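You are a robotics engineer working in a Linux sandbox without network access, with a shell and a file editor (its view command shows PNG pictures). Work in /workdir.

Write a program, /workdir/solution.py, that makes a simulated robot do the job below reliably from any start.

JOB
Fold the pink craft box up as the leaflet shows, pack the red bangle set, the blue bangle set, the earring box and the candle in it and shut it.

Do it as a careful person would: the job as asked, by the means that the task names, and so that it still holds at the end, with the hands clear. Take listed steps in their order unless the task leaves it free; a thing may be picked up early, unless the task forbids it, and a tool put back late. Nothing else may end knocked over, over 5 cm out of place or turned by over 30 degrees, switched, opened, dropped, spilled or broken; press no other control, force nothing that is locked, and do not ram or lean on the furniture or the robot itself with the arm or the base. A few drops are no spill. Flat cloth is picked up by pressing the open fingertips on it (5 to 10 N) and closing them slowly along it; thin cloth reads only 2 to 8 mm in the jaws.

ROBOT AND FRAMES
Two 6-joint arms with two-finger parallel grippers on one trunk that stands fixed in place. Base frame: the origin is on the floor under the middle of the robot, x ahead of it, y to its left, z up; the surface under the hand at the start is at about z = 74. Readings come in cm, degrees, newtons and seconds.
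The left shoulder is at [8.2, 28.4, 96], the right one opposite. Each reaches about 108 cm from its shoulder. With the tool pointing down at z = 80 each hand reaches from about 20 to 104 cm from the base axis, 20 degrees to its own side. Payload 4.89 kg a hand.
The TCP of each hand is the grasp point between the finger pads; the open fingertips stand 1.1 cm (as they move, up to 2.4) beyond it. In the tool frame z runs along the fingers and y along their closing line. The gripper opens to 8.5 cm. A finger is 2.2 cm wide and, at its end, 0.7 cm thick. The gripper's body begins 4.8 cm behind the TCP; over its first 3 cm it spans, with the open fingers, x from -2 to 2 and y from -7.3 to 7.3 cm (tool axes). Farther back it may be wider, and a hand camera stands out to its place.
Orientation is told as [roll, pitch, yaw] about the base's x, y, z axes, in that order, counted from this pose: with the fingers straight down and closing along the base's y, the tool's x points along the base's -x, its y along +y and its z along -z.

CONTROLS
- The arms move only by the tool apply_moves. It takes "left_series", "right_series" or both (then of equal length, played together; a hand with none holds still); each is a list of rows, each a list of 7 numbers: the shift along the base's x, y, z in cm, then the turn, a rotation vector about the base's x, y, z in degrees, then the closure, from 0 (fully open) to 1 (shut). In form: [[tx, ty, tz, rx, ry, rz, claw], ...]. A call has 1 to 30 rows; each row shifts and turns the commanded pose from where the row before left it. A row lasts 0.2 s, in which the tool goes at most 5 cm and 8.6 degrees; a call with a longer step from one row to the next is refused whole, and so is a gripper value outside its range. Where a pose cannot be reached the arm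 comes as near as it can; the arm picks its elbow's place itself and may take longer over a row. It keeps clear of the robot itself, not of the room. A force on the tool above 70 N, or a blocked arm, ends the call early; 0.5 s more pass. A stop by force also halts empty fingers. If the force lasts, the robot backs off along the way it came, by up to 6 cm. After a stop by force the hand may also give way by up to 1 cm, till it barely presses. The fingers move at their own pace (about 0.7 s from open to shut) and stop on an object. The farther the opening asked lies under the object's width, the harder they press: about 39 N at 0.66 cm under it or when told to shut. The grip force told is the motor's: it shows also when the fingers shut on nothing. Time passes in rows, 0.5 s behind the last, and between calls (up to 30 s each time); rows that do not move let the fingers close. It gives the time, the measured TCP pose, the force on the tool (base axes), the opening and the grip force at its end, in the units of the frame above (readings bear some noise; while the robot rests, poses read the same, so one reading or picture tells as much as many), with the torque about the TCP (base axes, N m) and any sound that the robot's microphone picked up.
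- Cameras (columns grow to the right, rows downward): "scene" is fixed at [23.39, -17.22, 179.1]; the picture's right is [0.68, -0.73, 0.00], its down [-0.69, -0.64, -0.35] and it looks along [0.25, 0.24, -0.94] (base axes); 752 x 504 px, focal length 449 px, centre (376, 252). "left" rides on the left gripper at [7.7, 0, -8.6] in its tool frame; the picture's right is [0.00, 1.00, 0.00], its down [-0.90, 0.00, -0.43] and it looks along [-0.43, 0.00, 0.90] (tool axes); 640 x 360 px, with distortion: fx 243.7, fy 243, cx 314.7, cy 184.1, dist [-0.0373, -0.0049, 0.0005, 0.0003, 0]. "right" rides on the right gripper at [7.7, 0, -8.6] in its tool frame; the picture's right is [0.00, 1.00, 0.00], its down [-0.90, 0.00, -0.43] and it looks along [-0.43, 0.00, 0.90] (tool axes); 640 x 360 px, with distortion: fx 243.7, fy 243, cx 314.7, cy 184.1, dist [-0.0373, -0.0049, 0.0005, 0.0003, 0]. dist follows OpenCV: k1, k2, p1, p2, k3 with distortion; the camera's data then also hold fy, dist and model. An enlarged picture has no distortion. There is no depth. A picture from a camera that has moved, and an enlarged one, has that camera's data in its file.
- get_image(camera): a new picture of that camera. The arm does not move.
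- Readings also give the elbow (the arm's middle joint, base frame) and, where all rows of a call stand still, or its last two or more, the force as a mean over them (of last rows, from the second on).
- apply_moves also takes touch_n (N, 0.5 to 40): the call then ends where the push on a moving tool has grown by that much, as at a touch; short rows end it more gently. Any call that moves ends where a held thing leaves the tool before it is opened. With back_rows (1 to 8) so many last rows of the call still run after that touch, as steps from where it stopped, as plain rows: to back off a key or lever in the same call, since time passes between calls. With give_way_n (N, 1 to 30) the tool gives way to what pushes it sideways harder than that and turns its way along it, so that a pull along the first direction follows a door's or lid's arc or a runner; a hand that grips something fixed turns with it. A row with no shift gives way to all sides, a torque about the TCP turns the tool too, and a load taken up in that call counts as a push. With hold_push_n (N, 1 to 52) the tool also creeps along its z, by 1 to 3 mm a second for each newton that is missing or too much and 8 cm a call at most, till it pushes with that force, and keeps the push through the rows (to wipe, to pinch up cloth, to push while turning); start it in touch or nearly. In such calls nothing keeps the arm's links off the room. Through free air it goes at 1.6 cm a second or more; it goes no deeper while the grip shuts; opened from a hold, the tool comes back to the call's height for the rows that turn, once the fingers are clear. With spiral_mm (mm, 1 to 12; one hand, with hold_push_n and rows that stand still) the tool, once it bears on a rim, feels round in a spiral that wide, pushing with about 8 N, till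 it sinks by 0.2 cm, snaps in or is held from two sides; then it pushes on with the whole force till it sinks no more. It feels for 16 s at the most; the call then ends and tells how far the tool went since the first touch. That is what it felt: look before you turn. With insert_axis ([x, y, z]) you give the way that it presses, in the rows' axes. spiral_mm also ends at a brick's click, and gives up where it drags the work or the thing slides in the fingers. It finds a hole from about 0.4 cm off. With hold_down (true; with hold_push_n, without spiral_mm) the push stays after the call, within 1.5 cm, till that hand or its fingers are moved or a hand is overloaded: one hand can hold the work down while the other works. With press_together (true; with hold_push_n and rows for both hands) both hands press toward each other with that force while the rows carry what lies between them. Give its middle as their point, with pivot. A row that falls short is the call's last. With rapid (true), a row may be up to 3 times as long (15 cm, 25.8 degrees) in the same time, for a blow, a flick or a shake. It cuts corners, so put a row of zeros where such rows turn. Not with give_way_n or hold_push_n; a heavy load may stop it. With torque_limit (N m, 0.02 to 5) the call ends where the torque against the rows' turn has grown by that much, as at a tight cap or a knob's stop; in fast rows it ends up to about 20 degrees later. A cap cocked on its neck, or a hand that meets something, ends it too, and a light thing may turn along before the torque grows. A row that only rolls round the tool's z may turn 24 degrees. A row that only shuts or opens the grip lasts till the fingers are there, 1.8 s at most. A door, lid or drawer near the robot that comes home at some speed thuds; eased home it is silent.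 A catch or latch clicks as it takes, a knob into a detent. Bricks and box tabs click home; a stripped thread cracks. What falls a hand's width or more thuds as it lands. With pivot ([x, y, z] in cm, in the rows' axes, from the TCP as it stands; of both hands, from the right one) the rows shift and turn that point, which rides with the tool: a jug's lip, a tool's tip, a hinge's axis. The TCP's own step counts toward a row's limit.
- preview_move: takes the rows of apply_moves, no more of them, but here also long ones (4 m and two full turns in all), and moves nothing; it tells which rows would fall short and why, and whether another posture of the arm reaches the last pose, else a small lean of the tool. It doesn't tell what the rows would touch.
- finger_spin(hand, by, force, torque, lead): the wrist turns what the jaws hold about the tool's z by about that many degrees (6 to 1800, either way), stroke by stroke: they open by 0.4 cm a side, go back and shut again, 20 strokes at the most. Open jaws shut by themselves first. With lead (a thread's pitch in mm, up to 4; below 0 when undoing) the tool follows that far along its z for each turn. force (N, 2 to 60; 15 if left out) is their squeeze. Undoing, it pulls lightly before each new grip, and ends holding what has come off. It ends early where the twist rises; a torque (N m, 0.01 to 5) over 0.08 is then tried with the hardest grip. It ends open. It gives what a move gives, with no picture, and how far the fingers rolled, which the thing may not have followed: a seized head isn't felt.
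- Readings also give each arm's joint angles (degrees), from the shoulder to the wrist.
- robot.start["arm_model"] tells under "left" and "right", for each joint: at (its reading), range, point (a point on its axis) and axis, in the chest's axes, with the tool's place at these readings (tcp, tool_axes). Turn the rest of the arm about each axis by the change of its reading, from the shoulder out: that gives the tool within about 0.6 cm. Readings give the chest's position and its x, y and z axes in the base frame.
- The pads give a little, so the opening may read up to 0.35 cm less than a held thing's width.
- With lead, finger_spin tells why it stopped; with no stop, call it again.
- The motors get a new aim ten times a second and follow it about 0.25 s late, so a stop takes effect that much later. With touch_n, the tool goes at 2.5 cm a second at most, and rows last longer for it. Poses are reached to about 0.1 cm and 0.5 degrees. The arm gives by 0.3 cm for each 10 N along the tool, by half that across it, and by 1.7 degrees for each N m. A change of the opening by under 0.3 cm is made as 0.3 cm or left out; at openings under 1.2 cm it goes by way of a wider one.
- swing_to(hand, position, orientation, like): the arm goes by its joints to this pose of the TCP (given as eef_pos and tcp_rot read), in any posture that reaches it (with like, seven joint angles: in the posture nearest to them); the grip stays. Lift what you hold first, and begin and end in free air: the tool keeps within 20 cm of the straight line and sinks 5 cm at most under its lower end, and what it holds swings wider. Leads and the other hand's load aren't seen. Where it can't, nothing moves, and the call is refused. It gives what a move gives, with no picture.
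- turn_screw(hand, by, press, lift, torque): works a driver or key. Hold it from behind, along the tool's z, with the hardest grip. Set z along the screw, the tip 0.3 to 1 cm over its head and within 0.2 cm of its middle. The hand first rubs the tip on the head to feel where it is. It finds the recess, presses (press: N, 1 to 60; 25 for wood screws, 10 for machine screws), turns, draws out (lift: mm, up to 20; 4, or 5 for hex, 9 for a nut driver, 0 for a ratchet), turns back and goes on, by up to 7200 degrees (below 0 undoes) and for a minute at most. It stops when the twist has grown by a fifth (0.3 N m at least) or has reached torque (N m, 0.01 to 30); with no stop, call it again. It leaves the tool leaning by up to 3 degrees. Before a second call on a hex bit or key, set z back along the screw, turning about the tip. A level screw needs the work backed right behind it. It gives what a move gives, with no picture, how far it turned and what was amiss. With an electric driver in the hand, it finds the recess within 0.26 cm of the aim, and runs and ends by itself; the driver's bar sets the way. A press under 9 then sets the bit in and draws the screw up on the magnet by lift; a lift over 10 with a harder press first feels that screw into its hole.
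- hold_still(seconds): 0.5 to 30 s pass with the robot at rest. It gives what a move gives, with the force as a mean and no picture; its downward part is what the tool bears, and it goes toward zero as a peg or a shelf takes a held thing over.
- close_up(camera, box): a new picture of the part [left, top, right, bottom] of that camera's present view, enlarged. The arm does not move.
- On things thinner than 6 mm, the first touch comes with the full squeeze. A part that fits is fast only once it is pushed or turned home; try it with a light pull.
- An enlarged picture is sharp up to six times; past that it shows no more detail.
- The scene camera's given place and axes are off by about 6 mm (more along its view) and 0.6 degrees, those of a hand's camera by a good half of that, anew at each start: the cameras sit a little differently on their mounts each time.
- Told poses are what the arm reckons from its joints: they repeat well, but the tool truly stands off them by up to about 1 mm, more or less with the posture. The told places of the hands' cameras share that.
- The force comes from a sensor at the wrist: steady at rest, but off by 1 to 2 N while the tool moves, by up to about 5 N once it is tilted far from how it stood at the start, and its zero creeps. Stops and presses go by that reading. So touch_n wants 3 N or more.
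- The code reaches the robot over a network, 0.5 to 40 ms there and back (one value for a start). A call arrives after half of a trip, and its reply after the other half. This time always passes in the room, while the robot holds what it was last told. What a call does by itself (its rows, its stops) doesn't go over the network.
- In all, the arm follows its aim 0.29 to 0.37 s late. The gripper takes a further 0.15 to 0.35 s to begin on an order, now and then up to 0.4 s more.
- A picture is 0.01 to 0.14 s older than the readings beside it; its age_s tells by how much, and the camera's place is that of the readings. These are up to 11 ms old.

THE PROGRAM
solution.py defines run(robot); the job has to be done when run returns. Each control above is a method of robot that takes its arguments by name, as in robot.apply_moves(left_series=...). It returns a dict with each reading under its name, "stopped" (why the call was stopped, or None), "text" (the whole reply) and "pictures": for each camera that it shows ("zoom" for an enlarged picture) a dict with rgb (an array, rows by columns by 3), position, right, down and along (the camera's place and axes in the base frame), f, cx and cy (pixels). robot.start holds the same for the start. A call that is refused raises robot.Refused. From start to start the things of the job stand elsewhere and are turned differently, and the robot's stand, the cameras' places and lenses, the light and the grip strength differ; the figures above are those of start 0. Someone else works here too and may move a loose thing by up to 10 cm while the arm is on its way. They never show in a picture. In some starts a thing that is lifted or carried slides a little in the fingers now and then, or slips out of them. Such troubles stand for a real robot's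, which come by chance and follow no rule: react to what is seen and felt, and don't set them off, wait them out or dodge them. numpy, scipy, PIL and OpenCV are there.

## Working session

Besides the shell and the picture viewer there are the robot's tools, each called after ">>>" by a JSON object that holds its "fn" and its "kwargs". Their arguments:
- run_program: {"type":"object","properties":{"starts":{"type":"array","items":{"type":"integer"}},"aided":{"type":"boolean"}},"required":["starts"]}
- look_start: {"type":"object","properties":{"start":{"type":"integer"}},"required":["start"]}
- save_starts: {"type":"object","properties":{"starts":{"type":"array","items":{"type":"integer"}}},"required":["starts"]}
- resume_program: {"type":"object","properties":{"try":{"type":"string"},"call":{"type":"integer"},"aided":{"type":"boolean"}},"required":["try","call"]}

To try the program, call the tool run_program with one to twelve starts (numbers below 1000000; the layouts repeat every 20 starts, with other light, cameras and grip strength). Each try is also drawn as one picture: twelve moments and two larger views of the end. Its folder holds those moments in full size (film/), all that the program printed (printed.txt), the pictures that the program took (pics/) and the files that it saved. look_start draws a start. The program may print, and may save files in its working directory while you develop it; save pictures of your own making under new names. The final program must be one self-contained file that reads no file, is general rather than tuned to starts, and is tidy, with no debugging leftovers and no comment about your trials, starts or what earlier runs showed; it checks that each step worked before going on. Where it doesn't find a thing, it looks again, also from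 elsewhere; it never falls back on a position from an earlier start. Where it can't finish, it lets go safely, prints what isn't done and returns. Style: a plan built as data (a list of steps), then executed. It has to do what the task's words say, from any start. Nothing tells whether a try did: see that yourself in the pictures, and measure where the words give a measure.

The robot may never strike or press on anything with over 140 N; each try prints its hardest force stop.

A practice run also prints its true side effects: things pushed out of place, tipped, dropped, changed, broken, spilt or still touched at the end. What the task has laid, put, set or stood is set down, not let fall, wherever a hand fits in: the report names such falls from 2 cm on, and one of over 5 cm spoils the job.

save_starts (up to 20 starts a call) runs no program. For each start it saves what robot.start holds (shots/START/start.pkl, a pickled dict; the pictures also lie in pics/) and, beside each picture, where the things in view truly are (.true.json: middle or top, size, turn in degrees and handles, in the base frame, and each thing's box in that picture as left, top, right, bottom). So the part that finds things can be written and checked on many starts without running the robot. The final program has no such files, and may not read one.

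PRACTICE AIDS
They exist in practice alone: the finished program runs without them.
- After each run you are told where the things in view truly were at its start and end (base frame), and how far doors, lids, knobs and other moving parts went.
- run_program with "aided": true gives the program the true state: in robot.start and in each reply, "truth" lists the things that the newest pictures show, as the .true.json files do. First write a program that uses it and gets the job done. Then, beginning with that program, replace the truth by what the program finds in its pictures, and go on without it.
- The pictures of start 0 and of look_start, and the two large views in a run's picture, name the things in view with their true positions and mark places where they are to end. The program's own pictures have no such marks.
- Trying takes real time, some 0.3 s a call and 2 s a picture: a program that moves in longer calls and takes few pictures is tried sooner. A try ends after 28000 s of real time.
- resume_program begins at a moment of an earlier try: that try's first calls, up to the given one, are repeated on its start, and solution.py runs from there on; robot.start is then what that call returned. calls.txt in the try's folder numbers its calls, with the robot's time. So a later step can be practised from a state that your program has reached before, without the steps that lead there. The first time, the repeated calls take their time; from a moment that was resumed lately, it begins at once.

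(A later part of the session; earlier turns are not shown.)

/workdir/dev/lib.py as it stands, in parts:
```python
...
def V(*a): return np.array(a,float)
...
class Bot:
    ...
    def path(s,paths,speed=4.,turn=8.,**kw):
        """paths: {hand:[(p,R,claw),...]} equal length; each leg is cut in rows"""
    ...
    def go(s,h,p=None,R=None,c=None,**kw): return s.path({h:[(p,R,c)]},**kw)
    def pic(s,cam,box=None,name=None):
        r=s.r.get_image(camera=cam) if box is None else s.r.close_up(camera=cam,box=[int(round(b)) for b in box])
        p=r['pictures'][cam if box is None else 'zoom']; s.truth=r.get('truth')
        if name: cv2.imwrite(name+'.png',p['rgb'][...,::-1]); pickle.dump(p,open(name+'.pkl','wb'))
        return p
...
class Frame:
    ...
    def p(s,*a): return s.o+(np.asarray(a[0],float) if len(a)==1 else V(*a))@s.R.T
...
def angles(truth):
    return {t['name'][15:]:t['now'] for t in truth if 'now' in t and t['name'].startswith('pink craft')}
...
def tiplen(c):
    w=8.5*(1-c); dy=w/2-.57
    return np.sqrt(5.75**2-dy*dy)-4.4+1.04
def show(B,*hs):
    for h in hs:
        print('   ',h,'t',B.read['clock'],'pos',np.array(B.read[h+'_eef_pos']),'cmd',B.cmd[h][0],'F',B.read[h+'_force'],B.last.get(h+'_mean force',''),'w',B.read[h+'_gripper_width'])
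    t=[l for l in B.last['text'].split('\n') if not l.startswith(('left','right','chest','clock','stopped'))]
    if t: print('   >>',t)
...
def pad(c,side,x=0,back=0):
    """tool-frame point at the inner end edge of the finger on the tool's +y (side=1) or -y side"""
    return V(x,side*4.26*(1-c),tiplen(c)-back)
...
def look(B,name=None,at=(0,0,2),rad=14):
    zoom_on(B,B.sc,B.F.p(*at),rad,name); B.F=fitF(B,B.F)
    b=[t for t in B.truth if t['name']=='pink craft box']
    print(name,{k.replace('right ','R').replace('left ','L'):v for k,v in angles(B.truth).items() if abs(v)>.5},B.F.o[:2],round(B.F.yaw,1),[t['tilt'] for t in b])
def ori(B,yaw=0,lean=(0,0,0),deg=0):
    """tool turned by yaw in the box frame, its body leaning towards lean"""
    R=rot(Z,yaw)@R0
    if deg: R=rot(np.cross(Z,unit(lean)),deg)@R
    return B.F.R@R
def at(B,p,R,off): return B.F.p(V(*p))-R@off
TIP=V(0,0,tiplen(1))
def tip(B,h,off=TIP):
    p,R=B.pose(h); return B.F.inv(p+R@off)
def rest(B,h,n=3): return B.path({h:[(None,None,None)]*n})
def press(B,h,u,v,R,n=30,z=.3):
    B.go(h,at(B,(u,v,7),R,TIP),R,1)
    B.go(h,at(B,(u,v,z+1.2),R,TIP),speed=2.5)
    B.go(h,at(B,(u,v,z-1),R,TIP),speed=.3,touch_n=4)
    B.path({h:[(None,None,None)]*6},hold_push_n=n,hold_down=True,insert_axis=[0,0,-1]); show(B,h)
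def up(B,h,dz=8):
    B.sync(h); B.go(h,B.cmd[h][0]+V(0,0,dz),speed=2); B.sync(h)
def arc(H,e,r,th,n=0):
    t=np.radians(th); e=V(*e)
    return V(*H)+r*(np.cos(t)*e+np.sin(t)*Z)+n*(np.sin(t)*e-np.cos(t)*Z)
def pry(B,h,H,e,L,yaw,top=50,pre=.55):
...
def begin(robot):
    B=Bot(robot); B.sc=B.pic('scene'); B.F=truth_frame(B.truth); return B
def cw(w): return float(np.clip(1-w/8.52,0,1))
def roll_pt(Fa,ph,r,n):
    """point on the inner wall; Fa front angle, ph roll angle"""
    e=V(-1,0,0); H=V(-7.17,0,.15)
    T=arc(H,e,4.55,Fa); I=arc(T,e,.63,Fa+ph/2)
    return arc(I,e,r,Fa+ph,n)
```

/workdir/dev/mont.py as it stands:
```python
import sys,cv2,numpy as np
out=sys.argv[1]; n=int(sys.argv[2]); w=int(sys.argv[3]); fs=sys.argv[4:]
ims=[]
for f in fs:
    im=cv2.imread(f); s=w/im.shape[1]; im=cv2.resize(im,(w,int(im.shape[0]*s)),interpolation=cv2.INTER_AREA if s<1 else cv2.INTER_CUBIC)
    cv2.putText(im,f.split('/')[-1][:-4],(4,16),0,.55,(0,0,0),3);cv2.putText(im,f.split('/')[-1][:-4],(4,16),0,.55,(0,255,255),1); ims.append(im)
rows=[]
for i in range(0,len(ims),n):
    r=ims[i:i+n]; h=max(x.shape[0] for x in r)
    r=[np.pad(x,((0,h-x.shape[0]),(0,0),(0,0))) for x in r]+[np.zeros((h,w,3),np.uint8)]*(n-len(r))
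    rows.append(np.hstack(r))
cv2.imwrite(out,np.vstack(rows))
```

View /workdir/start0/pics/000_scene.png

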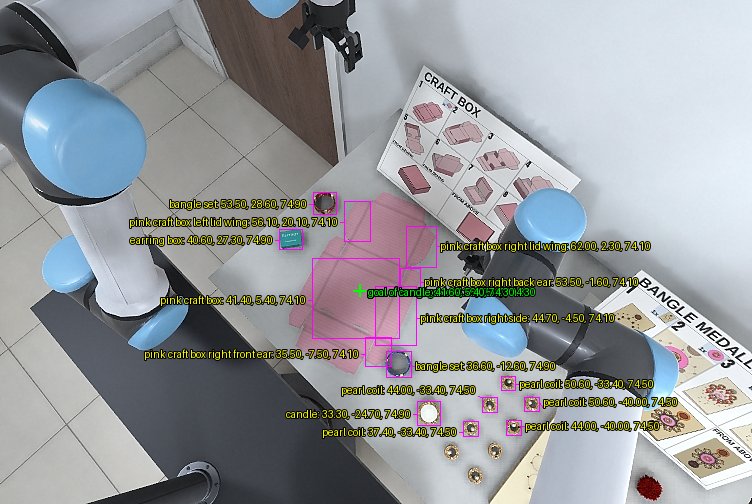

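```bash
cd /workdir && ls runs && ls runs/016_start5 && cat runs/016_start5/printed.txt && tail -30 runs/016_start5/calls.txt; ls pics | head -50; nproc; python -c "import mujoco" 
```

```text
002_start0
003_start0
004_start15
005_start15
006_start5
007_start5
008_start5
009_start5
010_start5
011_start5
012_start5
013_start5
014_start5
015_start5
016_start5
calls.txt
end.pkl
end.png
film
film.png
h118.pkl
h118.png
h83.pkl
h83.png
half.pkl
half.png
hend.pkl
hend.png
pics
pried.pkl
pried.png
printed.txt
r118.pkl
r118.png
r83.pkl
r83.png
solution.py
up.pkl
up.png
w0.8.pkl
w0.8.png
w1.6.pkl
w1.6.png
w2.4.pkl
w2.4.png
w3.2.pkl
w3.2.png
None {'Rside': 59.7, 'Lside': 61.3, 'Rback ear': 91.1, 'Lback ear': 92.5, 'Rfront ear': 90.5, 'Lfront ear': 90.3} [50.1 -9. ] 4.2 [0]
    right t 143.7 pos [ 50.93 -18.68  79.44] cmd [ 50.8  -18.49  79.48] F [-0.6, -5.8, 1.3]  w 0.0
    left t 143.7 pos [49.32  0.63 79.47] cmd [49.4   0.49 79.48] F [0.0, 5.6, 0.2]  w 0.0
None {'Lside': 92.0, 'Rside': 92.0, 'Lback ear': 92.5, 'Rback ear': 91.1, 'Lfront ear': 90.3, 'Rfront ear': 90.5} [50.16 -9.  ] 4.7 [0]
None {'Rside': 71.2, 'Lside': 71.1, 'Rback ear': 91.1, 'Lback ear': 92.5, 'Lfront ear': 90.3, 'Rfront ear': 90.4} [50.16 -9.  ] 4.7 [0]
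STOP stopped in row 5 (left hand): the force on the tool changed by as much
    left t 156.4 pos [56.32 -8.02 76.76] cmd [56.27 -7.99 76.89] F [-7.0, 3.2, 28.7] [-6.08, 3.1, 24.08] w 0.0
STOP stopped in row 7 (right hand): the force on the tool changed by as muc
table 0.05412610070853077
    right t 163.3 pos [ 36.62 -10.14  76.12] cmd [ 36.83 -10.09  76.15] F [-8.1, -1.4, 1.2]  w 6.08
    right t 169.8 pos [40.78 -9.82 80.24] cmd [40.8  -9.77 80.34] F [-2.5, -1.0, 1.1]  w 6.0
pried {'Lback ear': 92.5, 'inner wall': 2.9, 'Rback ear': 91.1, 'wall top': 28.8, 'Lfront ear': 90.3, 'Rfront ear': 90.4, 'Lside': 71.0, 'Rside': 71.1} [50.46 -9.  ] 4.7 [0]
    right t 179.8 pos [38.7  -9.96 83.02] cmd [38.65 -9.97 83.09] F [-0.3, -0.9, -0.1]  w 0.0
half {'Lback ear': 92.5, 'Rback ear': 91.0, 'inner wall': 2.1, 'wall top': 28.7, 'Lfront ear': 90.3, 'Rfront ear': 90.4, 'Lside': 71.0, 'Rside': 71.1} [50.46 -9.04] 4.5 [0]
    right t 183.6 pos [43.81 -9.53 84.22] cmd [43.8  -9.55 84.27] F [-0.4, -0.7, -0.2]  w 0.0
up {'Lback ear': 92.4, 'Rback ear': 91.0, 'Lfront ear': 90.3, 'Rfront ear': 90.4, 'Lside': 71.0, 'wall top': 28.7, 'Rside': 71.1, 'inner wall': 2.1} [50.46 -9.04] 4.5 [0]
    right t 190.1 pos [44.02 -9.5  81.06] cmd [43.96 -9.55 81.1 ] F [0.0, -1.1, -0.6]  w 3.8
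r83 {'Lback ear': 92.4, 'Rback ear': 91.0, 'Lfront ear': 90.2, 'Rfront ear': 90.4, 'wall top': 28.7, 'inner wall': 2.1, 'Lside': 71.0, 'Rside': 71.1} [50.46 -9.04] 4.5 [0]
    right t 191.8 pos [44.31 -9.42 79.47] cmd [44.28 -9.53 79.55] F [-0.6, -1.5, 0.0]  w 3.8
r118 {'Lback ear': 92.4, 'Lfront ear': 90.2, 'Rfront ear': 90.4, 'Rback ear': 91.0, 'wall top': 28.7, 'inner wall': 2.1, 'Lside': 71.0, 'Rside': 71.1} [50.46 -9.04] 4.5 [0]
    right t 194.9 pos [44.53 -9.44 78.99] cmd [44.42 -9.51 79.1 ] F [-0.9, -0.8, 0.4] [-0.51, -0.92, 0.14] w 3.19
{'front wall': -0.0, 'left front ear': 90.2, 'right front ear': 90.4, 'wall top': 28.7, 'inner wall': 2.1, 'left side': 71.0, 'right side': 71.1}
    right t 197.1 pos [44.3  -9.47 78.33] cmd [44.19 -9.53 78.43] F [-0.3, -0.1, -0.1] [-0.58, -0.23, 0.14] w 2.39
{'front wall': -0.0, 'left front ear': 90.2, 'right front ear': 90.4, 'wall top': 28.7, 'inner wall': 2.1, 'left side': 71.0, 'right side': 71.1}
    right t 199.4 pos [44.06 -9.44 77.95] cmd [43.96 -9.55 77.99] F [0.2, -0.4, 0.9] [0.25, -0.62, 0.46] w 1.6
{'front wall': -0.0, 'left front ear': 90.2, 'right front ear': 90.4, 'wall top': 28.7, 'inner wall': 2.1, 'left side': 71.0, 'right side': 71.1}
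    right t 202.2 pos [43.65 -9.46 77.78] cmd [43.56 -9.58 77.89] F [0.6, -0.6, 0.4] [0.62, -0.53, 0.5] w 0.8
{'front wall': -0.0, 'left front ear': 90.2, 'wall top': 28.7, 'right front ear': 90.4, 'inner wall': 2.1, 'left side': 71.0, 'right side': 71.1}
end {'Lback ear': 92.4, 'Rback ear': 91.0, 'Lside': 71.0, 'Lfront ear': 90.2, 'Rfront ear': 90.4, 'Rside': 71.1, 'inner wall': 2.1} [50.46 -9.04] 4.5 [0]
112 175.0 s apply_moves
113 179.8 s apply_moves
114 179.8 s close_up
115 183.6 s apply_moves
116 183.6 s close_up
117 185.3 s apply_moves
118 186.5 s apply_moves
119 190.1 s apply_moves
120 190.1 s close_up
121 190.2 s get_image
122 191.8 s apply_moves
123 191.8 s close_up
124 191.9 s get_image
125 193.7 s apply_moves
126 194.9 s apply_moves
127 194.9 s get_image
128 195.9 s apply_moves
129 197.1 s apply_moves
130 197.2 s get_image
131 198.2 s apply_moves
132 199.4 s apply_moves
133 199.4 s get_image
134 201.0 s apply_moves
135 202.2 s apply_moves
136 202.2 s get_image
137 203.6 s apply_moves
138 204.8 s apply_moves
139 206.2 s apply_moves
140 206.2 s close_up
141 206.3 s get_image
all.png
leaf.png
m.png
rect.png
2
```

View /workdir/pics/leaf.png

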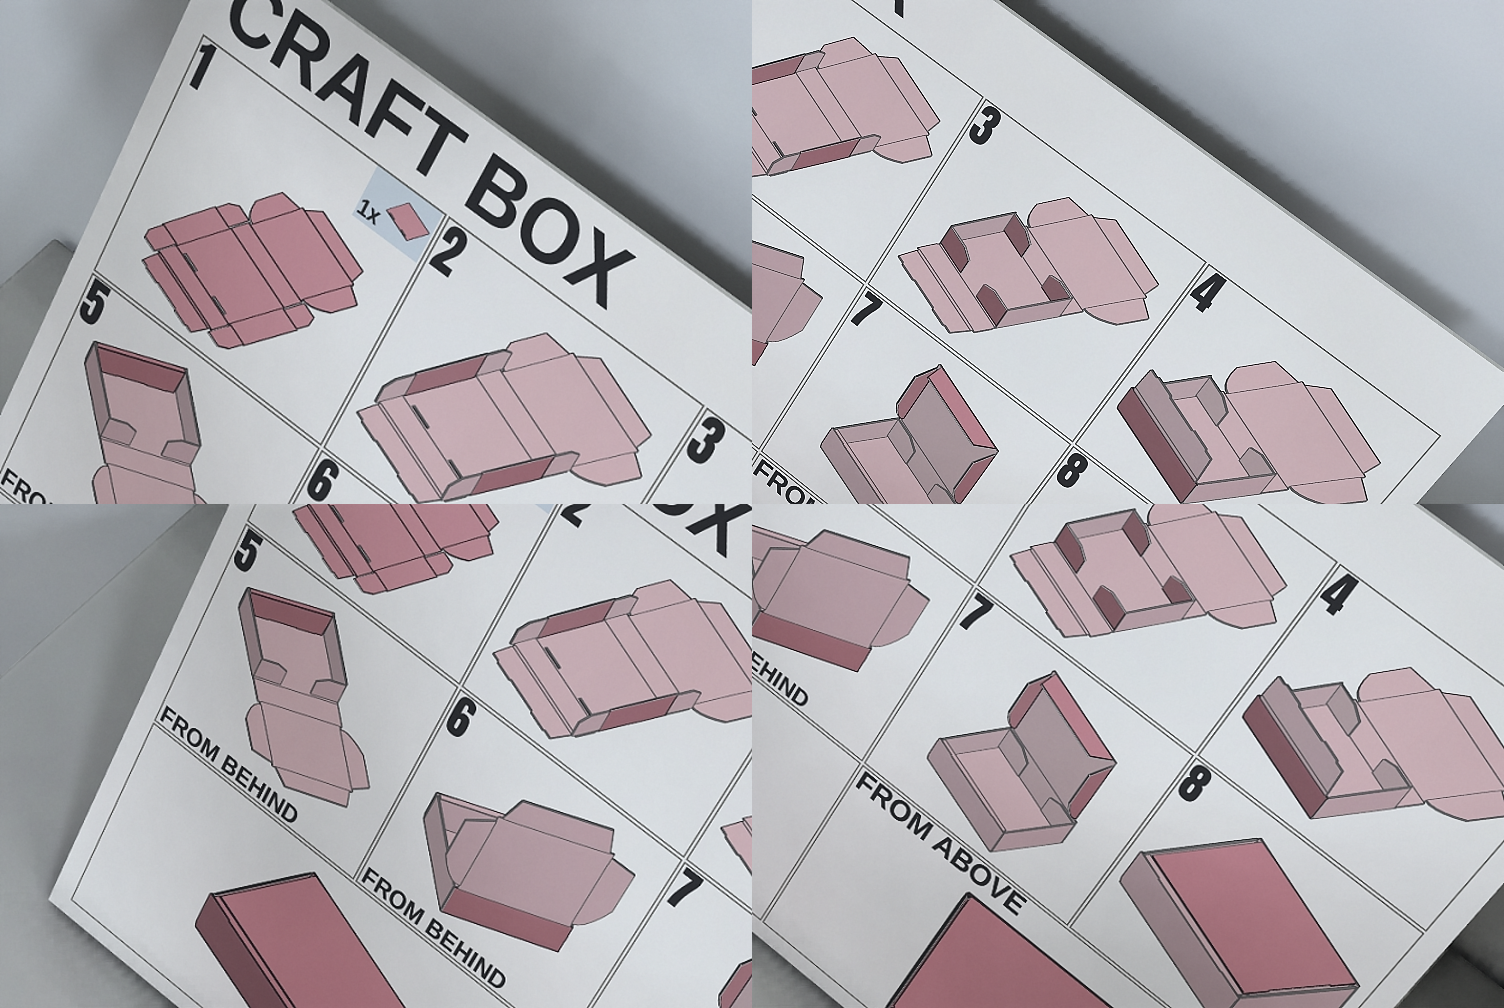

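View /workdir/runs/016_start5/pried.png

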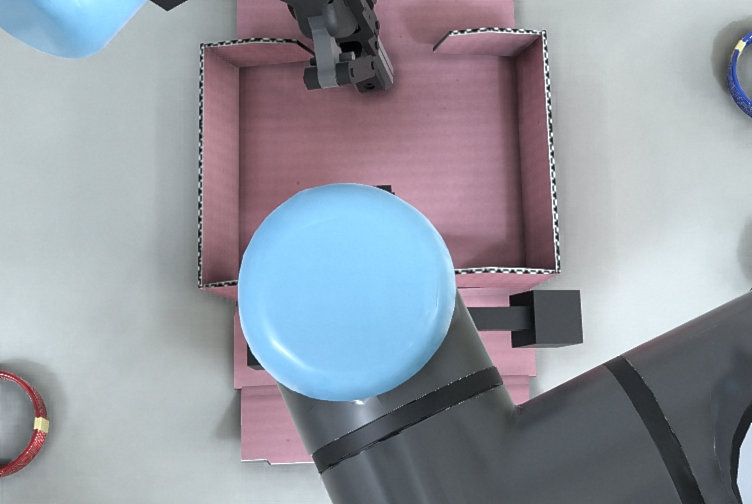

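```bash
cd /workdir && cat runs/016_start5/calls.txt | head -112 | awk '{printf "%s %s %s | ", $1,$2,$4} NR%6==0{print ""}'
```

```text
1 0.1 get_image | 2 0.1 close_up | 3 2.0 apply_moves | 4 4.3 apply_moves | 5 5.5 apply_moves | 6 7.1 apply_moves | 
7 8.9 apply_moves | 8 8.9 close_up | 9 10.1 apply_moves | 10 11.3 apply_moves | 11 13.2 apply_moves | 12 14.0 apply_moves | 
13 15.6 apply_moves | 14 19.4 apply_moves | 15 20.6 apply_moves | 16 20.6 close_up | 17 23.0 apply_moves | 18 24.2 apply_moves | 
19 25.6 apply_moves | 20 31.2 apply_moves | 21 34.4 apply_moves | 22 34.4 close_up | 23 36.4 apply_moves | 24 37.4 apply_moves | 
25 38.6 apply_moves | 26 38.6 close_up | 27 39.9 apply_moves | 28 41.1 apply_moves | 29 46.3 apply_moves | 30 47.9 apply_moves | 
31 47.9 close_up | 32 50.0 apply_moves | 33 51.1 apply_moves | 34 51.2 close_up | 35 53.0 apply_moves | 36 54.2 apply_moves | 
37 59.4 apply_moves | 38 61.0 apply_moves | 39 61.0 close_up | 40 63.0 apply_moves | 41 64.2 apply_moves | 42 64.2 close_up | 
43 65.3 apply_moves | 44 67.1 apply_moves | 45 68.7 apply_moves | 46 70.0 apply_moves | 47 71.7 apply_moves | 48 73.7 apply_moves | 
49 75.4 apply_moves | 50 77.2 apply_moves | 51 77.2 close_up | 52 78.4 apply_moves | 53 79.6 apply_moves | 54 81.3 apply_moves | 
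55 82.1 apply_moves | 56 83.7 apply_moves | 57 87.5 apply_moves | 58 88.7 apply_moves | 59 88.7 close_up | 60 90.3 apply_moves | 
61 91.5 apply_moves | 62 92.9 apply_moves | 63 98.5 apply_moves | 64 101.7 apply_moves | 65 101.7 close_up | 66 103.8 apply_moves | 
67 104.8 apply_moves | 68 106.8 apply_moves | 69 106.8 close_up | 70 108.0 apply_moves | 71 109.2 apply_moves | 72 114.4 apply_moves | 
73 116.0 apply_moves | 74 116.0 close_up | 75 118.1 apply_moves | 76 119.3 apply_moves | 77 119.3 close_up | 78 122.0 apply_moves | 
79 123.2 apply_moves | 80 129.2 apply_moves | 81 130.8 apply_moves | 82 130.8 close_up | 83 132.8 apply_moves | 84 134.0 apply_moves | 
85 134.1 close_up | 86 135.1 apply_moves | 87 136.7 apply_moves | 88 138.3 apply_moves | 89 139.8 apply_moves | 90 139.9 get_image | 
91 139.9 close_up | 92 141.5 apply_moves | 93 143.7 apply_moves | 94 143.8 close_up | 95 145.8 apply_moves | 96 145.8 close_up | 
97 148.8 apply_moves | 98 151.8 apply_moves | 99 153.0 apply_moves | 100 154.6 apply_moves | 101 156.4 apply_moves | 102 157.9 apply_moves | 
103 159.1 apply_moves | 104 160.9 apply_moves | 105 161.8 apply_moves | 106 163.3 apply_moves | 107 169.8 apply_moves | 108 171.1 apply_moves | 
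109 171.2 close_up | 110 172.4 apply_moves | 111 173.6 apply_moves | 112 175.0 apply_moves | 
```

```bash
cd /workdir && cat dev/mk.sh && cat >> dev/lib.py <<'EOF'
def pry2(B,h,H,e,L,yaw,top=50,n=11):
    """pry with the preload found by touch; returns with the finger still on the edge"""
    c=.3; R=ori(B,yaw,e,4.5); side=np.sign((B.F.R@V(*e))@R[:,1]); off=pad(c,side)
    out=arc(H,e,L+.8,0); out[2]=0
    B.go(h,at(B,out+7*Z,R,off),R,c)
    B.go(h,at(B,out+.7*Z,R,off),speed=2.5)
    B.go(h,at(B,out-.5*Z,R,off),speed=.15,touch_n=3)
    z=tip(B,h,off)[2]-.03; H=V(H[0],H[1],z)
    B.go(h,at(B,out+z*Z,R,off))
    B.go(h,at(B,arc(H,e,L-.9,0),R,off),speed=.2,touch_n=n); show(B,h)
    Lm=(tip(B,h,off)-H)@V(*e); f=(B.F.R.T@V(*B.read[h+'_force']))@V(*e); print('table',z,'edge',Lm,L,'f',f)
    r=Lm-.3
    B.path({h:[(at(B,arc(H,e,r,t),R,off),None,None) for t in np.arange(0,top+1,3)]}); show(B,h)
    return Lm
def ang(B): print('     ',{k:v for k,v in angles(B.truth).items() if abs(v)>.5})
EOF
cat > dev/e7.py <<'EOF'
def run(robot):
    B=begin(robot); look(B)
    h,o='right','left'
    B.path({k:[(at(B,(0,sv*12.5,9),ori(B,0,(0,sv,0),15),TIP),ori(B,0,(0,sv,0),15),1),(at(B,(0,sv*12.5,2.8),ori(B,0,(0,sv,0),15),TIP),None,1)] for k,sv in(('right',-1),('left',1))})
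    B.path({k:[(at(B,(0,sv*8.9,3.2),ori(B,0,(0,sv,0),15),TIP),None,1)] for k,sv in(('right',-1),('left',1))},speed=.5)
    B.path({k:[(at(B,(0,sv*11.5,3.2),ori(B,0,(0,sv,0),15),TIP),None,1),(at(B,(0,sv*12.5,10),ori(B,0,(0,sv,0),15),TIP),None,1)] for k,sv in(('right',-1),('left',1))},speed=1.5); look(B)
    B.go(h,B.F.p(-17,-3,12),ori(B,90))
    press(B,o,5.5,0,ori(B,-90,(1,.7,0),22),30)
    e=(-1,0,0); look(B)
    pry2(B,h,(-12.,0,.15),e,4.65,90,top=54); look(B,'pried',at=(-5,0,2))
    R=ori(B,90)
    B.go(h,at(B,(-12.,0,3.0),R,TIP),R,1,speed=.3); rest(B,h,4); show(B,h); look(B,'grip',at=(-5,0,2))
    P=[]
    for a in np.arange(0,91,5):
        t=np.interp(a,[0,60,90],[90,90,110]); link=np.interp(a,[0,60,90],[65,92,115])
        A=arc((-7.17,0,.15),e,4.55,a); I=arc(A,e,.63,link); R=ori(B,90,(1,0,0),t-90)
        P.append((at(B,arc(I,e,2.28,t),R,TIP),R,None))
    B.path({h:P[:7]}); show(B,h); look(B,'a30',at=(-5,0,2))
    B.path({h:P[7:13]}); show(B,h); look(B,'a60',at=(-5,0,2))
    B.path({h:P[13:]}); show(B,h); look(B,'a90',at=(-5,0,2))
    B.path({h:P[:9:-1]}); B.go(h,None,None,cw(3.8)); rest(B,h); up(B,h,4); look(B,'free',at=(-5,0,2))
    w=3.8; c=cw(w); R=ori(B,90,e,10); side=np.sign(B.F.R[:,0]@R[:,1]); o2=V(0,side*(w/2+.35),tiplen(c))
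    B.go(h,at(B,(-14.5,0,10),R,o2),R,c); B.go(h,at(B,(-14.5,0,6.4),R,o2),speed=2)
    B.go(h,at(B,(-8,0,6.8),R,o2),speed=.8); show(B,h); look(B,'p8',at=(-5,0,2))
    P=[]
    for ph in np.arange(34,125,7.):
        R=ori(B,90,e,np.interp(ph,[20,60,90,120],[10,25,25,12])); P.append((at(B,roll_pt(90,ph,3.1,.45),R,o2),R,None))
    B.path({h:P[:4]},speed=.6); show(B,h); look(B,'r55',at=(-5,0,2)); B.pic(h,name='h55')
    B.path({h:P[4:8]},speed=.6); show(B,h); look(B,'r83',at=(-5,0,2)); B.pic(h,name='h83')
    B.path({h:P[8:]},speed=.6); show(B,h); look(B,'r118',at=(-5,0,2)); B.pic(h,name='h118')
    for w,z,a in ((3.2,2.6,8),(2.4,2,4),(1.6,1.6,0),(.8,1.5,0)):
        c=cw(w); R=ori(B,90,e,a)
        B.go(h,at(B,(-7.32,0,z),R,pad(c,-side)),R,c,speed=.4); rest(B,h); show(B,h); B.pic(h,name=f'w{w}'); ang(B)
    B.go(h,None,None,cw(3)); rest(B,h); up(B,h,8); look(B,'end',at=(-5,0,2)); B.pic(h,name='hend')
EOF
sh dev/mk.sh dev/e7.py
```

```text
#!/bin/bash
cd /workdir; cat dev/lib.py "$@" > solution.py
```

>>> {"fn": "resume_program", "kwargs": {"try": "runs/013_start5", "call": 89, "aided": true}}

```text
start 5: the program ran to its end; ended at 208 s after 63 calls; force stops 0; side effects: craft box is still touched; picture: runs/017_start5/film.png
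truly, at the start (base frame, cm): pink craft box middle [49.8, -9.0, 74.1], turned -87.0 degrees; bangle set middle [35.6, 11.1, 74.9], turned -89.0 degrees; pink craft box inside top [50.0, -9.0, 74.3], turned -87.0 degrees; bangle set middle [57.1, -31.7, 74.9], turned 58.0 degrees; earring box middle [67.0, 12.1, 74.9], turned -125.0 degrees; candle middle [45.9, -32.7, 74.9], turned 6.0 degrees; pearl coil middle [60.6, -48.4, 74.5], turned 170.0 degrees; pink craft box left back ear middle [58.5, 1.9, 74.1], turned to 0.0 degrees (shut 90.0, open 0.0); pink craft box left lid wing middle [67.8, 1.4, 74.1], turned to 0.0 degrees (shut 90.0, open 0.0); pearl coil middle [54.0, -48.4, 74.5], turned 40.0 degrees; pink craft box left side middle [49.2, 1.4, 74.1], turned to 0.0 degrees (shut 90.0, open 0.0); pearl coil middle [60.6, -55.0, 74.5], turned -80.0 degrees; pearl coil middle [54.0, -55.0, 74.5], turned -150.0 degrees; pearl coil middle [47.4, -48.4, 74.5], turned 110.0 degrees; pink craft box right back ear middle [59.8, -18.8, 74.1], turned to 0.0 degrees (shut 90.0, open 0.0); pink craft box back wall middle [59.2, -8.5, 74.1], turned to -0.0 degrees (shut 90.0, open 0.0)
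truly, at the end (base frame, cm): pink craft box middle [50.6, -9.0, 74.1], turned -86.0 degrees; bangle set middle [35.6, 11.1, 74.9], turned -89.0 degrees; pink craft box inside top [50.7, -9.0, 74.3], turned -86.0 degrees; bangle set middle [57.1, -31.7, 74.9], turned 58.0 degrees; earring box middle [67.0, 12.1, 74.9], turned -125.0 degrees; candle middle [45.9, -32.7, 74.9], turned 6.0 degrees; pink craft box back wall middle [60.0, -8.3, 74.2], turned to 0.4 degrees (shut 90.0, open 0.0); pink craft box left back ear middle [56.8, -2.0, 77.1], turned to 92.4 degrees (shut 90.0, open 0.0); pink craft box right back ear middle [57.8, -14.9, 77.1], turned to 91.0 degrees (shut 90.0, open 0.0); pink craft box left side middle [49.9, -0.1, 76.3], turned to 71.0 degrees (shut 90.0, open 0.0); pink craft box left front ear middle [43.3, -3.4, 77.2], turned to 90.2 degrees (shut 90.0, open 0.0); pink craft box right front ear middle [44.3, -15.7, 77.2], turned to 90.3 degrees (shut 90.0, open 0.0); pink craft box inner wall middle [37.4, -10.0, 76.6], turned to 52.9 degrees (shut 90.0, open 0.0); pink craft box right side middle [51.3, -17.9, 76.3], turned to 71.1 degrees (shut 90.0, open 0.0); pink craft box front wall middle [41.2, -9.7, 74.3], turned to 3.7 degrees (shut 90.0, open 0.0); pink craft box lid middle [68.8, -7.6, 74.2], turned to -0.4 degrees (shut 90.0, open 0.0)
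truly, parts that move: pink craft box left back ear turns from 90 (shut) to 0 (open) degrees: 0 at the start, 0 to 92.5 on the way, 92.4 at the end; pink craft box left lid wing turns from 90 (shut) to 0 (open) degrees: 0 at the start, 0 to 0 on the way, 0 at the end; pink craft box left side turns from 90 (shut) to 0 (open) degrees: 0 at the start, 0 to 92 on the way, 71 at the end; pink craft box right back ear turns from 90 (shut) to 0 (open) degrees: 0 at the start, 0 to 91.1 on the way, 91 at the end; pink craft box back wall turns from 90 (shut) to 0 (open) degrees: -0 at the start, -0 to 0.4 on the way, 0.4 at the end; pink craft box right side turns from 90 (shut) to 0 (open) degrees: 59.7 at the start, 59.7 to 92 on the way, 71.1 at the end; pink craft box right front ear turns from 90 (shut) to 0 (open) degrees: 90.5 at the start, 90.3 to 90.5 on the way, 90.3 at the end; pink craft box left front ear turns from 90 (shut) to 0 (open) degrees: 90.3 at the start, 90.2 to 90.3 on the way, 90.2 at the end
85 82.61] F [-0.4, -1.3, -0.4]  w 3.8
p8 {'Lback ear': 92.4, 'inner wall': 52.9, 'Rback ear': 91.0, 'wall top': 8.7, 'front wall': 3.7, 'Rfront ear': 90.3, 'Lfront ear': 90.2, 'Lside': 71.0, 'Rside': 71.1} [50.56 -9.  ] 4.7 [0]
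    right t 190.3 pos [42.97 -9.65 82.61] cmd [43.04 -9.62 82.58] F [0.0, -1.5, 0.0]  w 3.8
r55 {'Lback ear': 92.4, 'Rback ear': 91.0, 'inner wall': 52.9, 'Rfront ear': 90.3, 'Lfront ear': 90.2, 'front wall': 3.7, 'wall top': 8.7, 'Lside': 71.0, 'Rside': 71.1} [50.56 -9.  ] 4.7 [0]
    right t 191.9 pos [43.85 -9.58 81.03] cmd [43.87 -9.55 81.07] F [-0.3, -1.2, -0.4]  w 3.8
r83 {'Lback ear': 92.4, 'Rback ear': 91.0, 'Rfront ear': 90.3, 'front wall': 3.7, 'Lfront ear': 90.2, 'inner wall': 52.9, 'wall top': 8.7, 'Lside': 71.0, 'Rside': 71.1} [50.56 -9.  ] 4.7 [0]
    right t 193.6 pos [44.18 -9.52 79.58] cmd [44.21 -9.52 79.64] F [0.1, -1.3, -0.1]  w 3.8
r118 {'Lback ear': 92.4, 'front wall': 3.7, 'Rfront ear': 90.3, 'Lfront ear': 90.2, 'Rback ear': 91.0, 'inner wall': 52.9, 'wall top': 8.7, 'Lside': 71.0, 'Rside': 71.1} [50.56 -9.  ] 4.7 [0]
    right t 195.9 pos [44.49 -9.48 79.1 ] cmd [44.52 -9.49 79.1 ] F [-0.1, -1.1, -0.2] [0.02, -1.09, -0.15] w 3.19
      {'front wall': 3.7, 'left back ear': 92.4, 'right front ear': 90.3, 'left front ear': 90.2, 'right back ear': 91.0, 'wall top': 8.7, 'inner wall': 52.9, 'left side': 71.0, 'right side': 71.1}
    right t 198.7 pos [44.26 -9.55 78.46] cmd [44.29 -9.51 78.43] F [-0.5, -0.3, 0.6] [-0.43, -0.33, 0.6] w 2.39
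      {'front wall': 3.7, 'left back ear': 92.4, 'right front ear': 90.3, 'left front ear': 90.2, 'wall top': 8.7, 'right back ear': 91.0, 'inner wall': 52.9, 'left side': 71.0, 'right side': 71.1}
    right t 201.5 pos [44.04 -9.54 78.04] cmd [44.06 -9.53 77.99] F [-1.3, -0.5, 0.4] [-1.15, -0.61, 0.54] w 1.6
      {'front wall': 3.7, 'left back ear': 92.4, 'right front ear': 90.3, 'left front ear': 90.2, 'wall top': 8.7, 'inner wall': 52.9, 'right back ear': 91.0, 'left side': 71.0, 'right side': 71.1}
    right t 204.3 pos [43.62 -9.54 77.88] cmd [43.66 -9.56 77.89] F [-0.5, 0.0, 0.2] [-0.53, -0.07, 0.19] w 0.8
      {'front wall': 3.7, 'wall top': 8.7, 'left back ear': 92.4, 'left front ear': 90.2, 'right front ear': 90.3, 'inner wall': 52.9, 'right back ear': 91.0, 'left side': 71.0, 'right side': 71.1}
end {'Lback ear': 92.4, 'Rback ear': 91.0, 'Lside': 71.0, 'Lfront ear': 90.2, 'Rfront ear': 90.3, 'Rside': 71.1, 'inner wall': 52.9, 'front wall': 3.7} [50.56 -9.  ] 4.7 [0]
```

```bash
cd /workdir && head -24 runs/017_start5/printed.txt; cd runs/017_start5; python ../../dev/mont.py ../../pics/m.png 3 500 pried.png grip.png a30.png a60.png a90.png free.png
```

```text
None {'Rside': 59.7, 'Lside': 61.3, 'Rback ear': 91.1, 'Lback ear': 92.5, 'Rfront ear': 90.5, 'Lfront ear': 90.3} [50.1 -9. ] 4.2 [0]
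None {'Lside': 71.1, 'Rside': 71.2, 'Lback ear': 92.5, 'Rback ear': 91.1, 'Rfront ear': 90.4, 'Lfront ear': 90.3} [50.14 -9.  ] 4.7 [0]
STOP stopped in row 5 (left hand): the force on the tool changed by as much
    left t 156.5 pos [56.35 -8.13 76.75] cmd [56.29 -8.1  76.89] F [-8.2, 3.2, 29.2] [-6.62, 2.88, 24.25] w 0.0
None {'Lback ear': 92.5, 'Rback ear': 91.1, 'Lside': 71.1, 'Rside': 71.2, 'Rfront ear': 90.4, 'Lfront ear': 90.3} [50.16 -8.99] 4.6 [0]
STOP stopped in row 7 (right hand): the force on the tool changed by as muc
STOP stopped in row 9 (right hand): the force on the tool changed by as muc
    right t 164.0 pos [ 36.77 -10.09  76.12] cmd [ 36.77 -10.09  76.12] F [-2.5, -1.4, 1.3]  w 6.0
table 0.058789921780858095 edge 4.286419252660721 4.65 f 2.6050075236380716
    right t 168.4 pos [38.46 -9.99 79.52] cmd [38.68 -9.93 79.37] F [-11.2, -1.1, 5.9]  w 6.16
pried {'inner wall': 21.3, 'wall top': 26.3, 'Lback ear': 92.4, 'Rback ear': 91.0, 'Rfront ear': 90.4, 'Lfront ear': 90.2, 'Lside': 71.0, 'Rside': 71.1} [50.54 -9.02] 4.5 [0]
    right t 171.2 pos [38.99 -9.93 80.55] cmd [38.58 -9.96 79.36] F [2.2, -4.6, 29.1] [2.0, -4.72, 29.79] w 0.29
grip {'inner wall': 99.4, 'Lback ear': 92.4, 'wall top': 1.3, 'Rback ear': 91.0, 'Rfront ear': 90.4, 'Lfront ear': 90.2, 'Lside': 71.0, 'Rside': 71.1} [50.6 -9. ] 4.5 [0]
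    right t 173.3 pos [39.38 -9.93 81.7 ] cmd [39.4  -9.88 81.68] F [-2.7, 0.1, -1.5]  w 0.29
a30 {'inner wall': 78.0, 'Lback ear': 92.4, 'wall top': 13.6, 'Rback ear': 91.0, 'front wall': 11.3, 'Rfront ear': 90.4, 'Lfront ear': 90.2, 'Lside': 71.0, 'Rside': 71.1} [50.6 -9. ] 4.5 [0]
STOP stopped in row 6 (right hand): the held thing left the tool; the comma
    right t 174.9 pos [40.97 -9.75 83.28] cmd [40.97 -9.75 83.28] F [0.1, -0.8, -0.6]  w 0.0
a60 {'Lback ear': 92.4, 'Rback ear': 91.0, 'inner wall': 52.9, 'front wall': 3.7, 'wall top': 8.7, 'Lfront ear': 90.2, 'Rfront ear': 90.4, 'Lside': 71.0, 'Rside': 71.1} [50.6 -9. ] 4.5 [0]
    right t 176.8 pos [45.28 -9.48 83.68] cmd [45.3  -9.42 83.63] F [0.2, 0.9, 0.2]  w 0.0
a90 {'Lback ear': 92.4, 'Rback ear': 91.0, 'Rfront ear': 90.4, 'Lfront ear': 90.2, 'front wall': 3.7, 'Lside': 71.0, 'inner wall': 52.9, 'Rside': 71.1, 'wall top': 8.7} [50.6 -9. ] 4.5 [0]
free {'Lback ear': 92.4, 'Rback ear': 91.0, 'Lside': 71.0, 'inner wall': 52.9, 'Rside': 71.1, 'Lfront ear': 90.2, 'Rfront ear': 90.4, 'wall top': 8.7} [50.56 -8.99] 4.6 [0]
    right t 188.1 pos [39.97 -9.89 82.62] cmd [39.99 -9.85 82.61] F [-0.4, -1.3, -0.4]  w 3.8
p8 {'Lback ear': 92.4, 'inner wall': 52.9, 'Rback ear': 91.0, 'wall top': 8.7, 'front wall': 3.7, 'Rfront ear': 90.3, 'Lfront ear': 90.2, 'Lside': 71.0, 'Rside': 71.1} [50.56 -9.  ] 4.7 [0]
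    right t 190.3 pos [42.97 -9.65 82.61] cmd [43.04 -9.62 82.58] F [0.0, -1.5, 0.0]  w 3.8
```

View /workdir/pics/m.png

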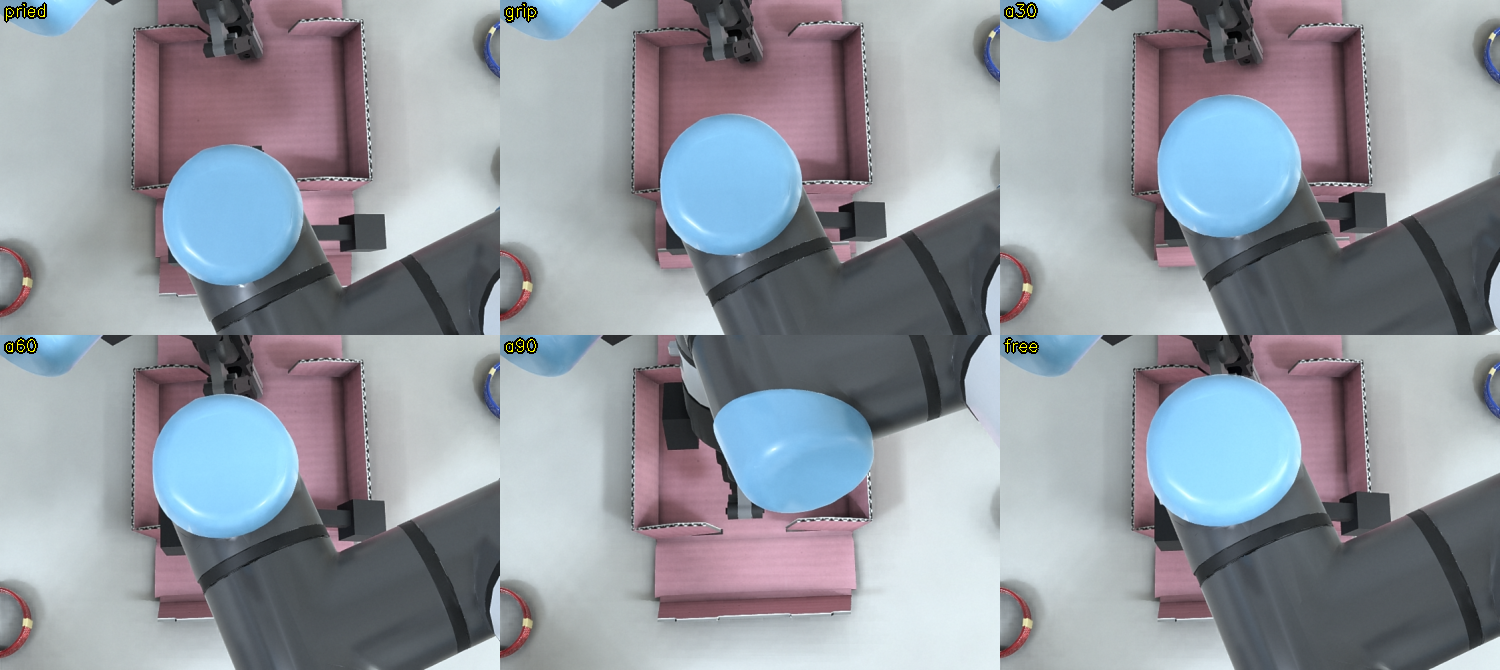

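```bash
cd /workdir && python - <<'EOF'
s=open('dev/e7.py').read()
a=s.index("    pry2(B,h"); b=s.index("    P=[]\n    for a in")
s=s[:a]+'''    H=(-12.,0,.15)
    pry(B,h,H,e,4.65,90,top=78); 
    R=ori(B,90,e,4.5); side=np.sign((B.F.R@V(*e))@R[:,1])
    B.go(h,at(B,(-17.8,0,3.5),R,pad(.3,side)),speed=1.5); look(B,'pried',at=(-5,0,2))
    B.go(h,at(B,(-17.6,0,.45),R,pad(.3,side)),speed=1.5)
    P=[]
    for t in np.arange(15,88,4):
        c=cw(np.interp(t,[40,87],[6,1.6])); p=arc(H,e,4.65,t,.15); p[2]=max(.45,p[2]-np.interp(t,[55,87],[1.6,2.1]))
        R=ori(B,90,e,np.interp(t,[60,87],[4.5,0]))
        P.append((at(B,p,R,pad(c,side)),R,c))
    B.path({h:P}); show(B,h); look(B,'pried2',at=(-5,0,2))
    R=ori(B,90)
    B.go(h,at(B,(-12.1,0,2.7),R,TIP),R); B.go(h,None,None,1); rest(B,h,2); show(B,h); look(B,'grip',at=(-5,0,2))
'''+s[b:]
s=s.replace("arc(I,e,2.28,t)","arc(I,e,2.1,t)")
open('dev/e7.py','w').write(s)
EOF
sh dev/mk.sh dev/e7.py
```

```text
(no output)
```

>>> {"fn": "resume_program", "kwargs": {"try": "runs/013_start5", "call": 89, "aided": true}}

```text
start 5: the program ran to its end; ended at 219 s after 69 calls; force stops 0; side effects: craft box is still touched; picture: runs/018_start5/film.png
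truly, at the start (base frame, cm): pink craft box middle [49.8, -9.0, 74.1], turned -87.0 degrees; bangle set middle [35.6, 11.1, 74.9], turned -89.0 degrees; pink craft box inside top [50.0, -9.0, 74.3], turned -87.0 degrees; bangle set middle [57.1, -31.7, 74.9], turned 58.0 degrees; earring box middle [67.0, 12.1, 74.9], turned -125.0 degrees; candle middle [45.9, -32.7, 74.9], turned 6.0 degrees; pearl coil middle [60.6, -48.4, 74.5], turned 170.0 degrees; pink craft box left back ear middle [58.5, 1.9, 74.1], turned to 0.0 degrees (shut 90.0, open 0.0); pink craft box left lid wing middle [67.8, 1.4, 74.1], turned to 0.0 degrees (shut 90.0, open 0.0); pearl coil middle [54.0, -48.4, 74.5], turned 40.0 degrees; pink craft box left side middle [49.2, 1.4, 74.1], turned to 0.0 degrees (shut 90.0, open 0.0); pearl coil middle [60.6, -55.0, 74.5], turned -80.0 degrees; pearl coil middle [54.0, -55.0, 74.5], turned -150.0 degrees; pearl coil middle [47.4, -48.4, 74.5], turned 110.0 degrees; pink craft box right back ear middle [59.8, -18.8, 74.1], turned to 0.0 degrees (shut 90.0, open 0.0); pink craft box back wall middle [59.2, -8.5, 74.1], turned to -0.0 degrees (shut 90.0, open 0.0)
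truly, at the end (base frame, cm): pink craft box middle [50.4, -9.0, 74.1], turned -86.0 degrees; bangle set middle [35.6, 11.1, 74.9], turned -89.0 degrees; pink craft box inside top [50.5, -9.0, 74.3], turned -86.0 degrees; bangle set middle [57.1, -31.7, 74.9], turned 58.0 degrees; earring box middle [67.0, 12.1, 74.9], turned -125.0 degrees; candle middle [45.9, -32.7, 74.9], turned 6.0 degrees; pink craft box back wall middle [59.8, -8.3, 74.2], turned to 0.5 degrees (shut 90.0, open 0.0); pink craft box inner wall middle [42.2, -9.7, 79.9], turned to 40.9 degrees (shut 90.0, open 0.0); pink craft box left back ear middle [56.6, -2.1, 77.1], turned to 92.4 degrees (shut 90.0, open 0.0); pink craft box right back ear middle [57.6, -15.0, 77.1], turned to 91.0 degrees (shut 90.0, open 0.0); pink craft box wall top middle [40.5, -9.8, 78.1], turned to 44.3 degrees (shut 90.0, open 0.0); pink craft box front wall middle [41.9, -9.7, 76.0], turned to 52.6 degrees (shut 90.0, open 0.0); pink craft box left front ear middle [43.1, -3.4, 77.2], turned to 90.4 degrees (shut 90.0, open 0.0); pink craft box right front ear middle [44.1, -15.7, 77.2], turned to 90.6 degrees (shut 90.0, open 0.0); pink craft box left side middle [49.7, -0.2, 76.3], turned to 71.1 degrees (shut 90.0, open 0.0); pink craft box right side middle [51.1, -17.9, 76.3], turned to 71.2 degrees (shut 90.0, open 0.0)
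truly, parts that move: pink craft box left back ear turns from 90 (shut) to 0 (open) degrees: 0 at the start, 0 to 92.5 on the way, 92.4 at the end; pink craft box left lid wing turns from 90 (shut) to 0 (open) degrees: 0 at the start, 0 to 0 on the way, 0 at the end; pink craft box left side turns from 90 (shut) to 0 (open) degrees: 0 at the start, 0 to 92.3 on the way, 71.1 at the end; pink craft box right back ear turns from 90 (shut) to 0 (open) degrees: 0 at the start, 0 to 91.1 on the way, 91 at the end; pink craft box back wall turns from 90 (shut) to 0 (open) degrees: -0 at the start, -0.1 to 3.2 on the way, 0.5 at the end; pink craft box right side turns from 90 (shut) to 0 (open) degrees: 59.7 at the start, 59.7 to 92.3 on the way, 71.2 at the end; pink craft box right front ear turns from 90 (shut) to 0 (open) degrees: 90.5 at the start, 90.4 to 125.9 on the way, 90.6 at the end; pink craft box left front ear turns from 90 (shut) to 0 (open) degrees: 90.3 at the start, 90.3 to 126.1 on the way, 90.4 at the end
nner wall': 8.3, 'wall top': 51.3, 'back wall': 0.7, 'Lback ear': 92.4, 'front wall': 82.7, 'Rback ear': 91.0, 'Lfront ear': 96.2, 'Rfront ear': 96.1, 'Lside': 71.2, 'Rside': 71.3} [50.42 -9.06] 4.5 [0]
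    right t 202.1 pos [43.76 -9.58 81.28] cmd [43.73 -9.59 81.07] F [0.1, -1.7, 5.6]  w 3.88
r83 {'wall top': 61.9, 'inner wall': 12.5, 'back wall': 0.7, 'front wall': 87.0, 'Lback ear': 92.4, 'Rback ear': 91.0, 'Lfront ear': 110.0, 'Rfront ear': 109.9, 'Lside': 75.5, 'Rside': 75.6} [50.42 -9.06] 4.5 [0]
    right t 203.8 pos [44.37 -9.5  80.21] cmd [44.07 -9.56 79.64] F [5.4, -0.6, 12.2]  w 3.95
r118 {'wall top': 80.5, 'inner wall': 15.6, 'front wall': 90.0, 'back wall': 0.7, 'Lback ear': 92.4, 'Rback ear': 91.0, 'Lfront ear': 125.6, 'Rfront ear': 125.4, 'Lside': 90.9, 'Rside': 90.9} [50.42 -9.06] 4.5 [0]
    right t 206.7 pos [44.65 -9.48 80.32] cmd [44.38 -9.54 79.1 ] F [-0.8, -2.8, 28.6] [-0.67, -2.5, 28.68] w 3.69
      {'wall top': 80.2, 'inner wall': 17.0, 'back wall': 0.7, 'front wall': 90.4, 'left back ear': 92.4, 'right back ear': 91.0, 'left front ear': 125.8, 'right front ear': 125.6, 'left side': 91.8, 'right side': 91.8}
    right t 209.5 pos [44.73 -9.46 80.35] cmd [44.15 -9.55 78.43] F [2.8, -4.7, 43.8] [2.54, -4.79, 43.72] w 3.65
      {'wall top': 76.8, 'inner wall': 22.0, 'back wall': 0.7, 'front wall': 90.4, 'left back ear': 92.4, 'right back ear': 91.0, 'left front ear': 124.7, 'right front ear': 124.6, 'left side': 91.9, 'right side': 91.9}
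    right t 211.7 pos [44.82 -9.48 80.47] cmd [43.92 -9.57 77.99] F [7.3, -6.3, 54.4] [7.25, -6.42, 54.28] w 3.59
      {'wall top': 70.5, 'inner wall': 30.8, 'back wall': 0.7, 'front wall': 90.4, 'left back ear': 92.4, 'right back ear': 91.0, 'left front ear': 123.2, 'right front ear': 123.1, 'left side': 91.9, 'right side': 91.9}
    right t 215.3 pos [44.64 -9.46 80.24] cmd [43.52 -9.6  77.89] F [15.7, -6.0, 51.5] [16.29, -6.2, 51.86] w 3.25
      {'wall top': 31.1, 'inner wall': 81.1, 'back wall': 0.7, 'front wall': 91.5, 'left back ear': 92.4, 'right back ear': 91.0, 'left front ear': 116.8, 'right front ear': 116.7, 'left side': 92.3, 'right side': 92.3}
STOP stopped in row 1 (right hand): the held thing left the tool; the comma
STOP stopped in row 3 (right hand): the held thing left the tool; the comma
end {'inner wall': 40.9, 'Lback ear': 92.4, 'Rback ear': 91.0, 'wall top': 44.3, 'front wall': 52.6, 'Lfront ear': 90.5, 'Rfront ear': 90.7, 'Lside': 71.1, 'Rside': 71.2} [50.36 -9.04] 4.5 [0]
```

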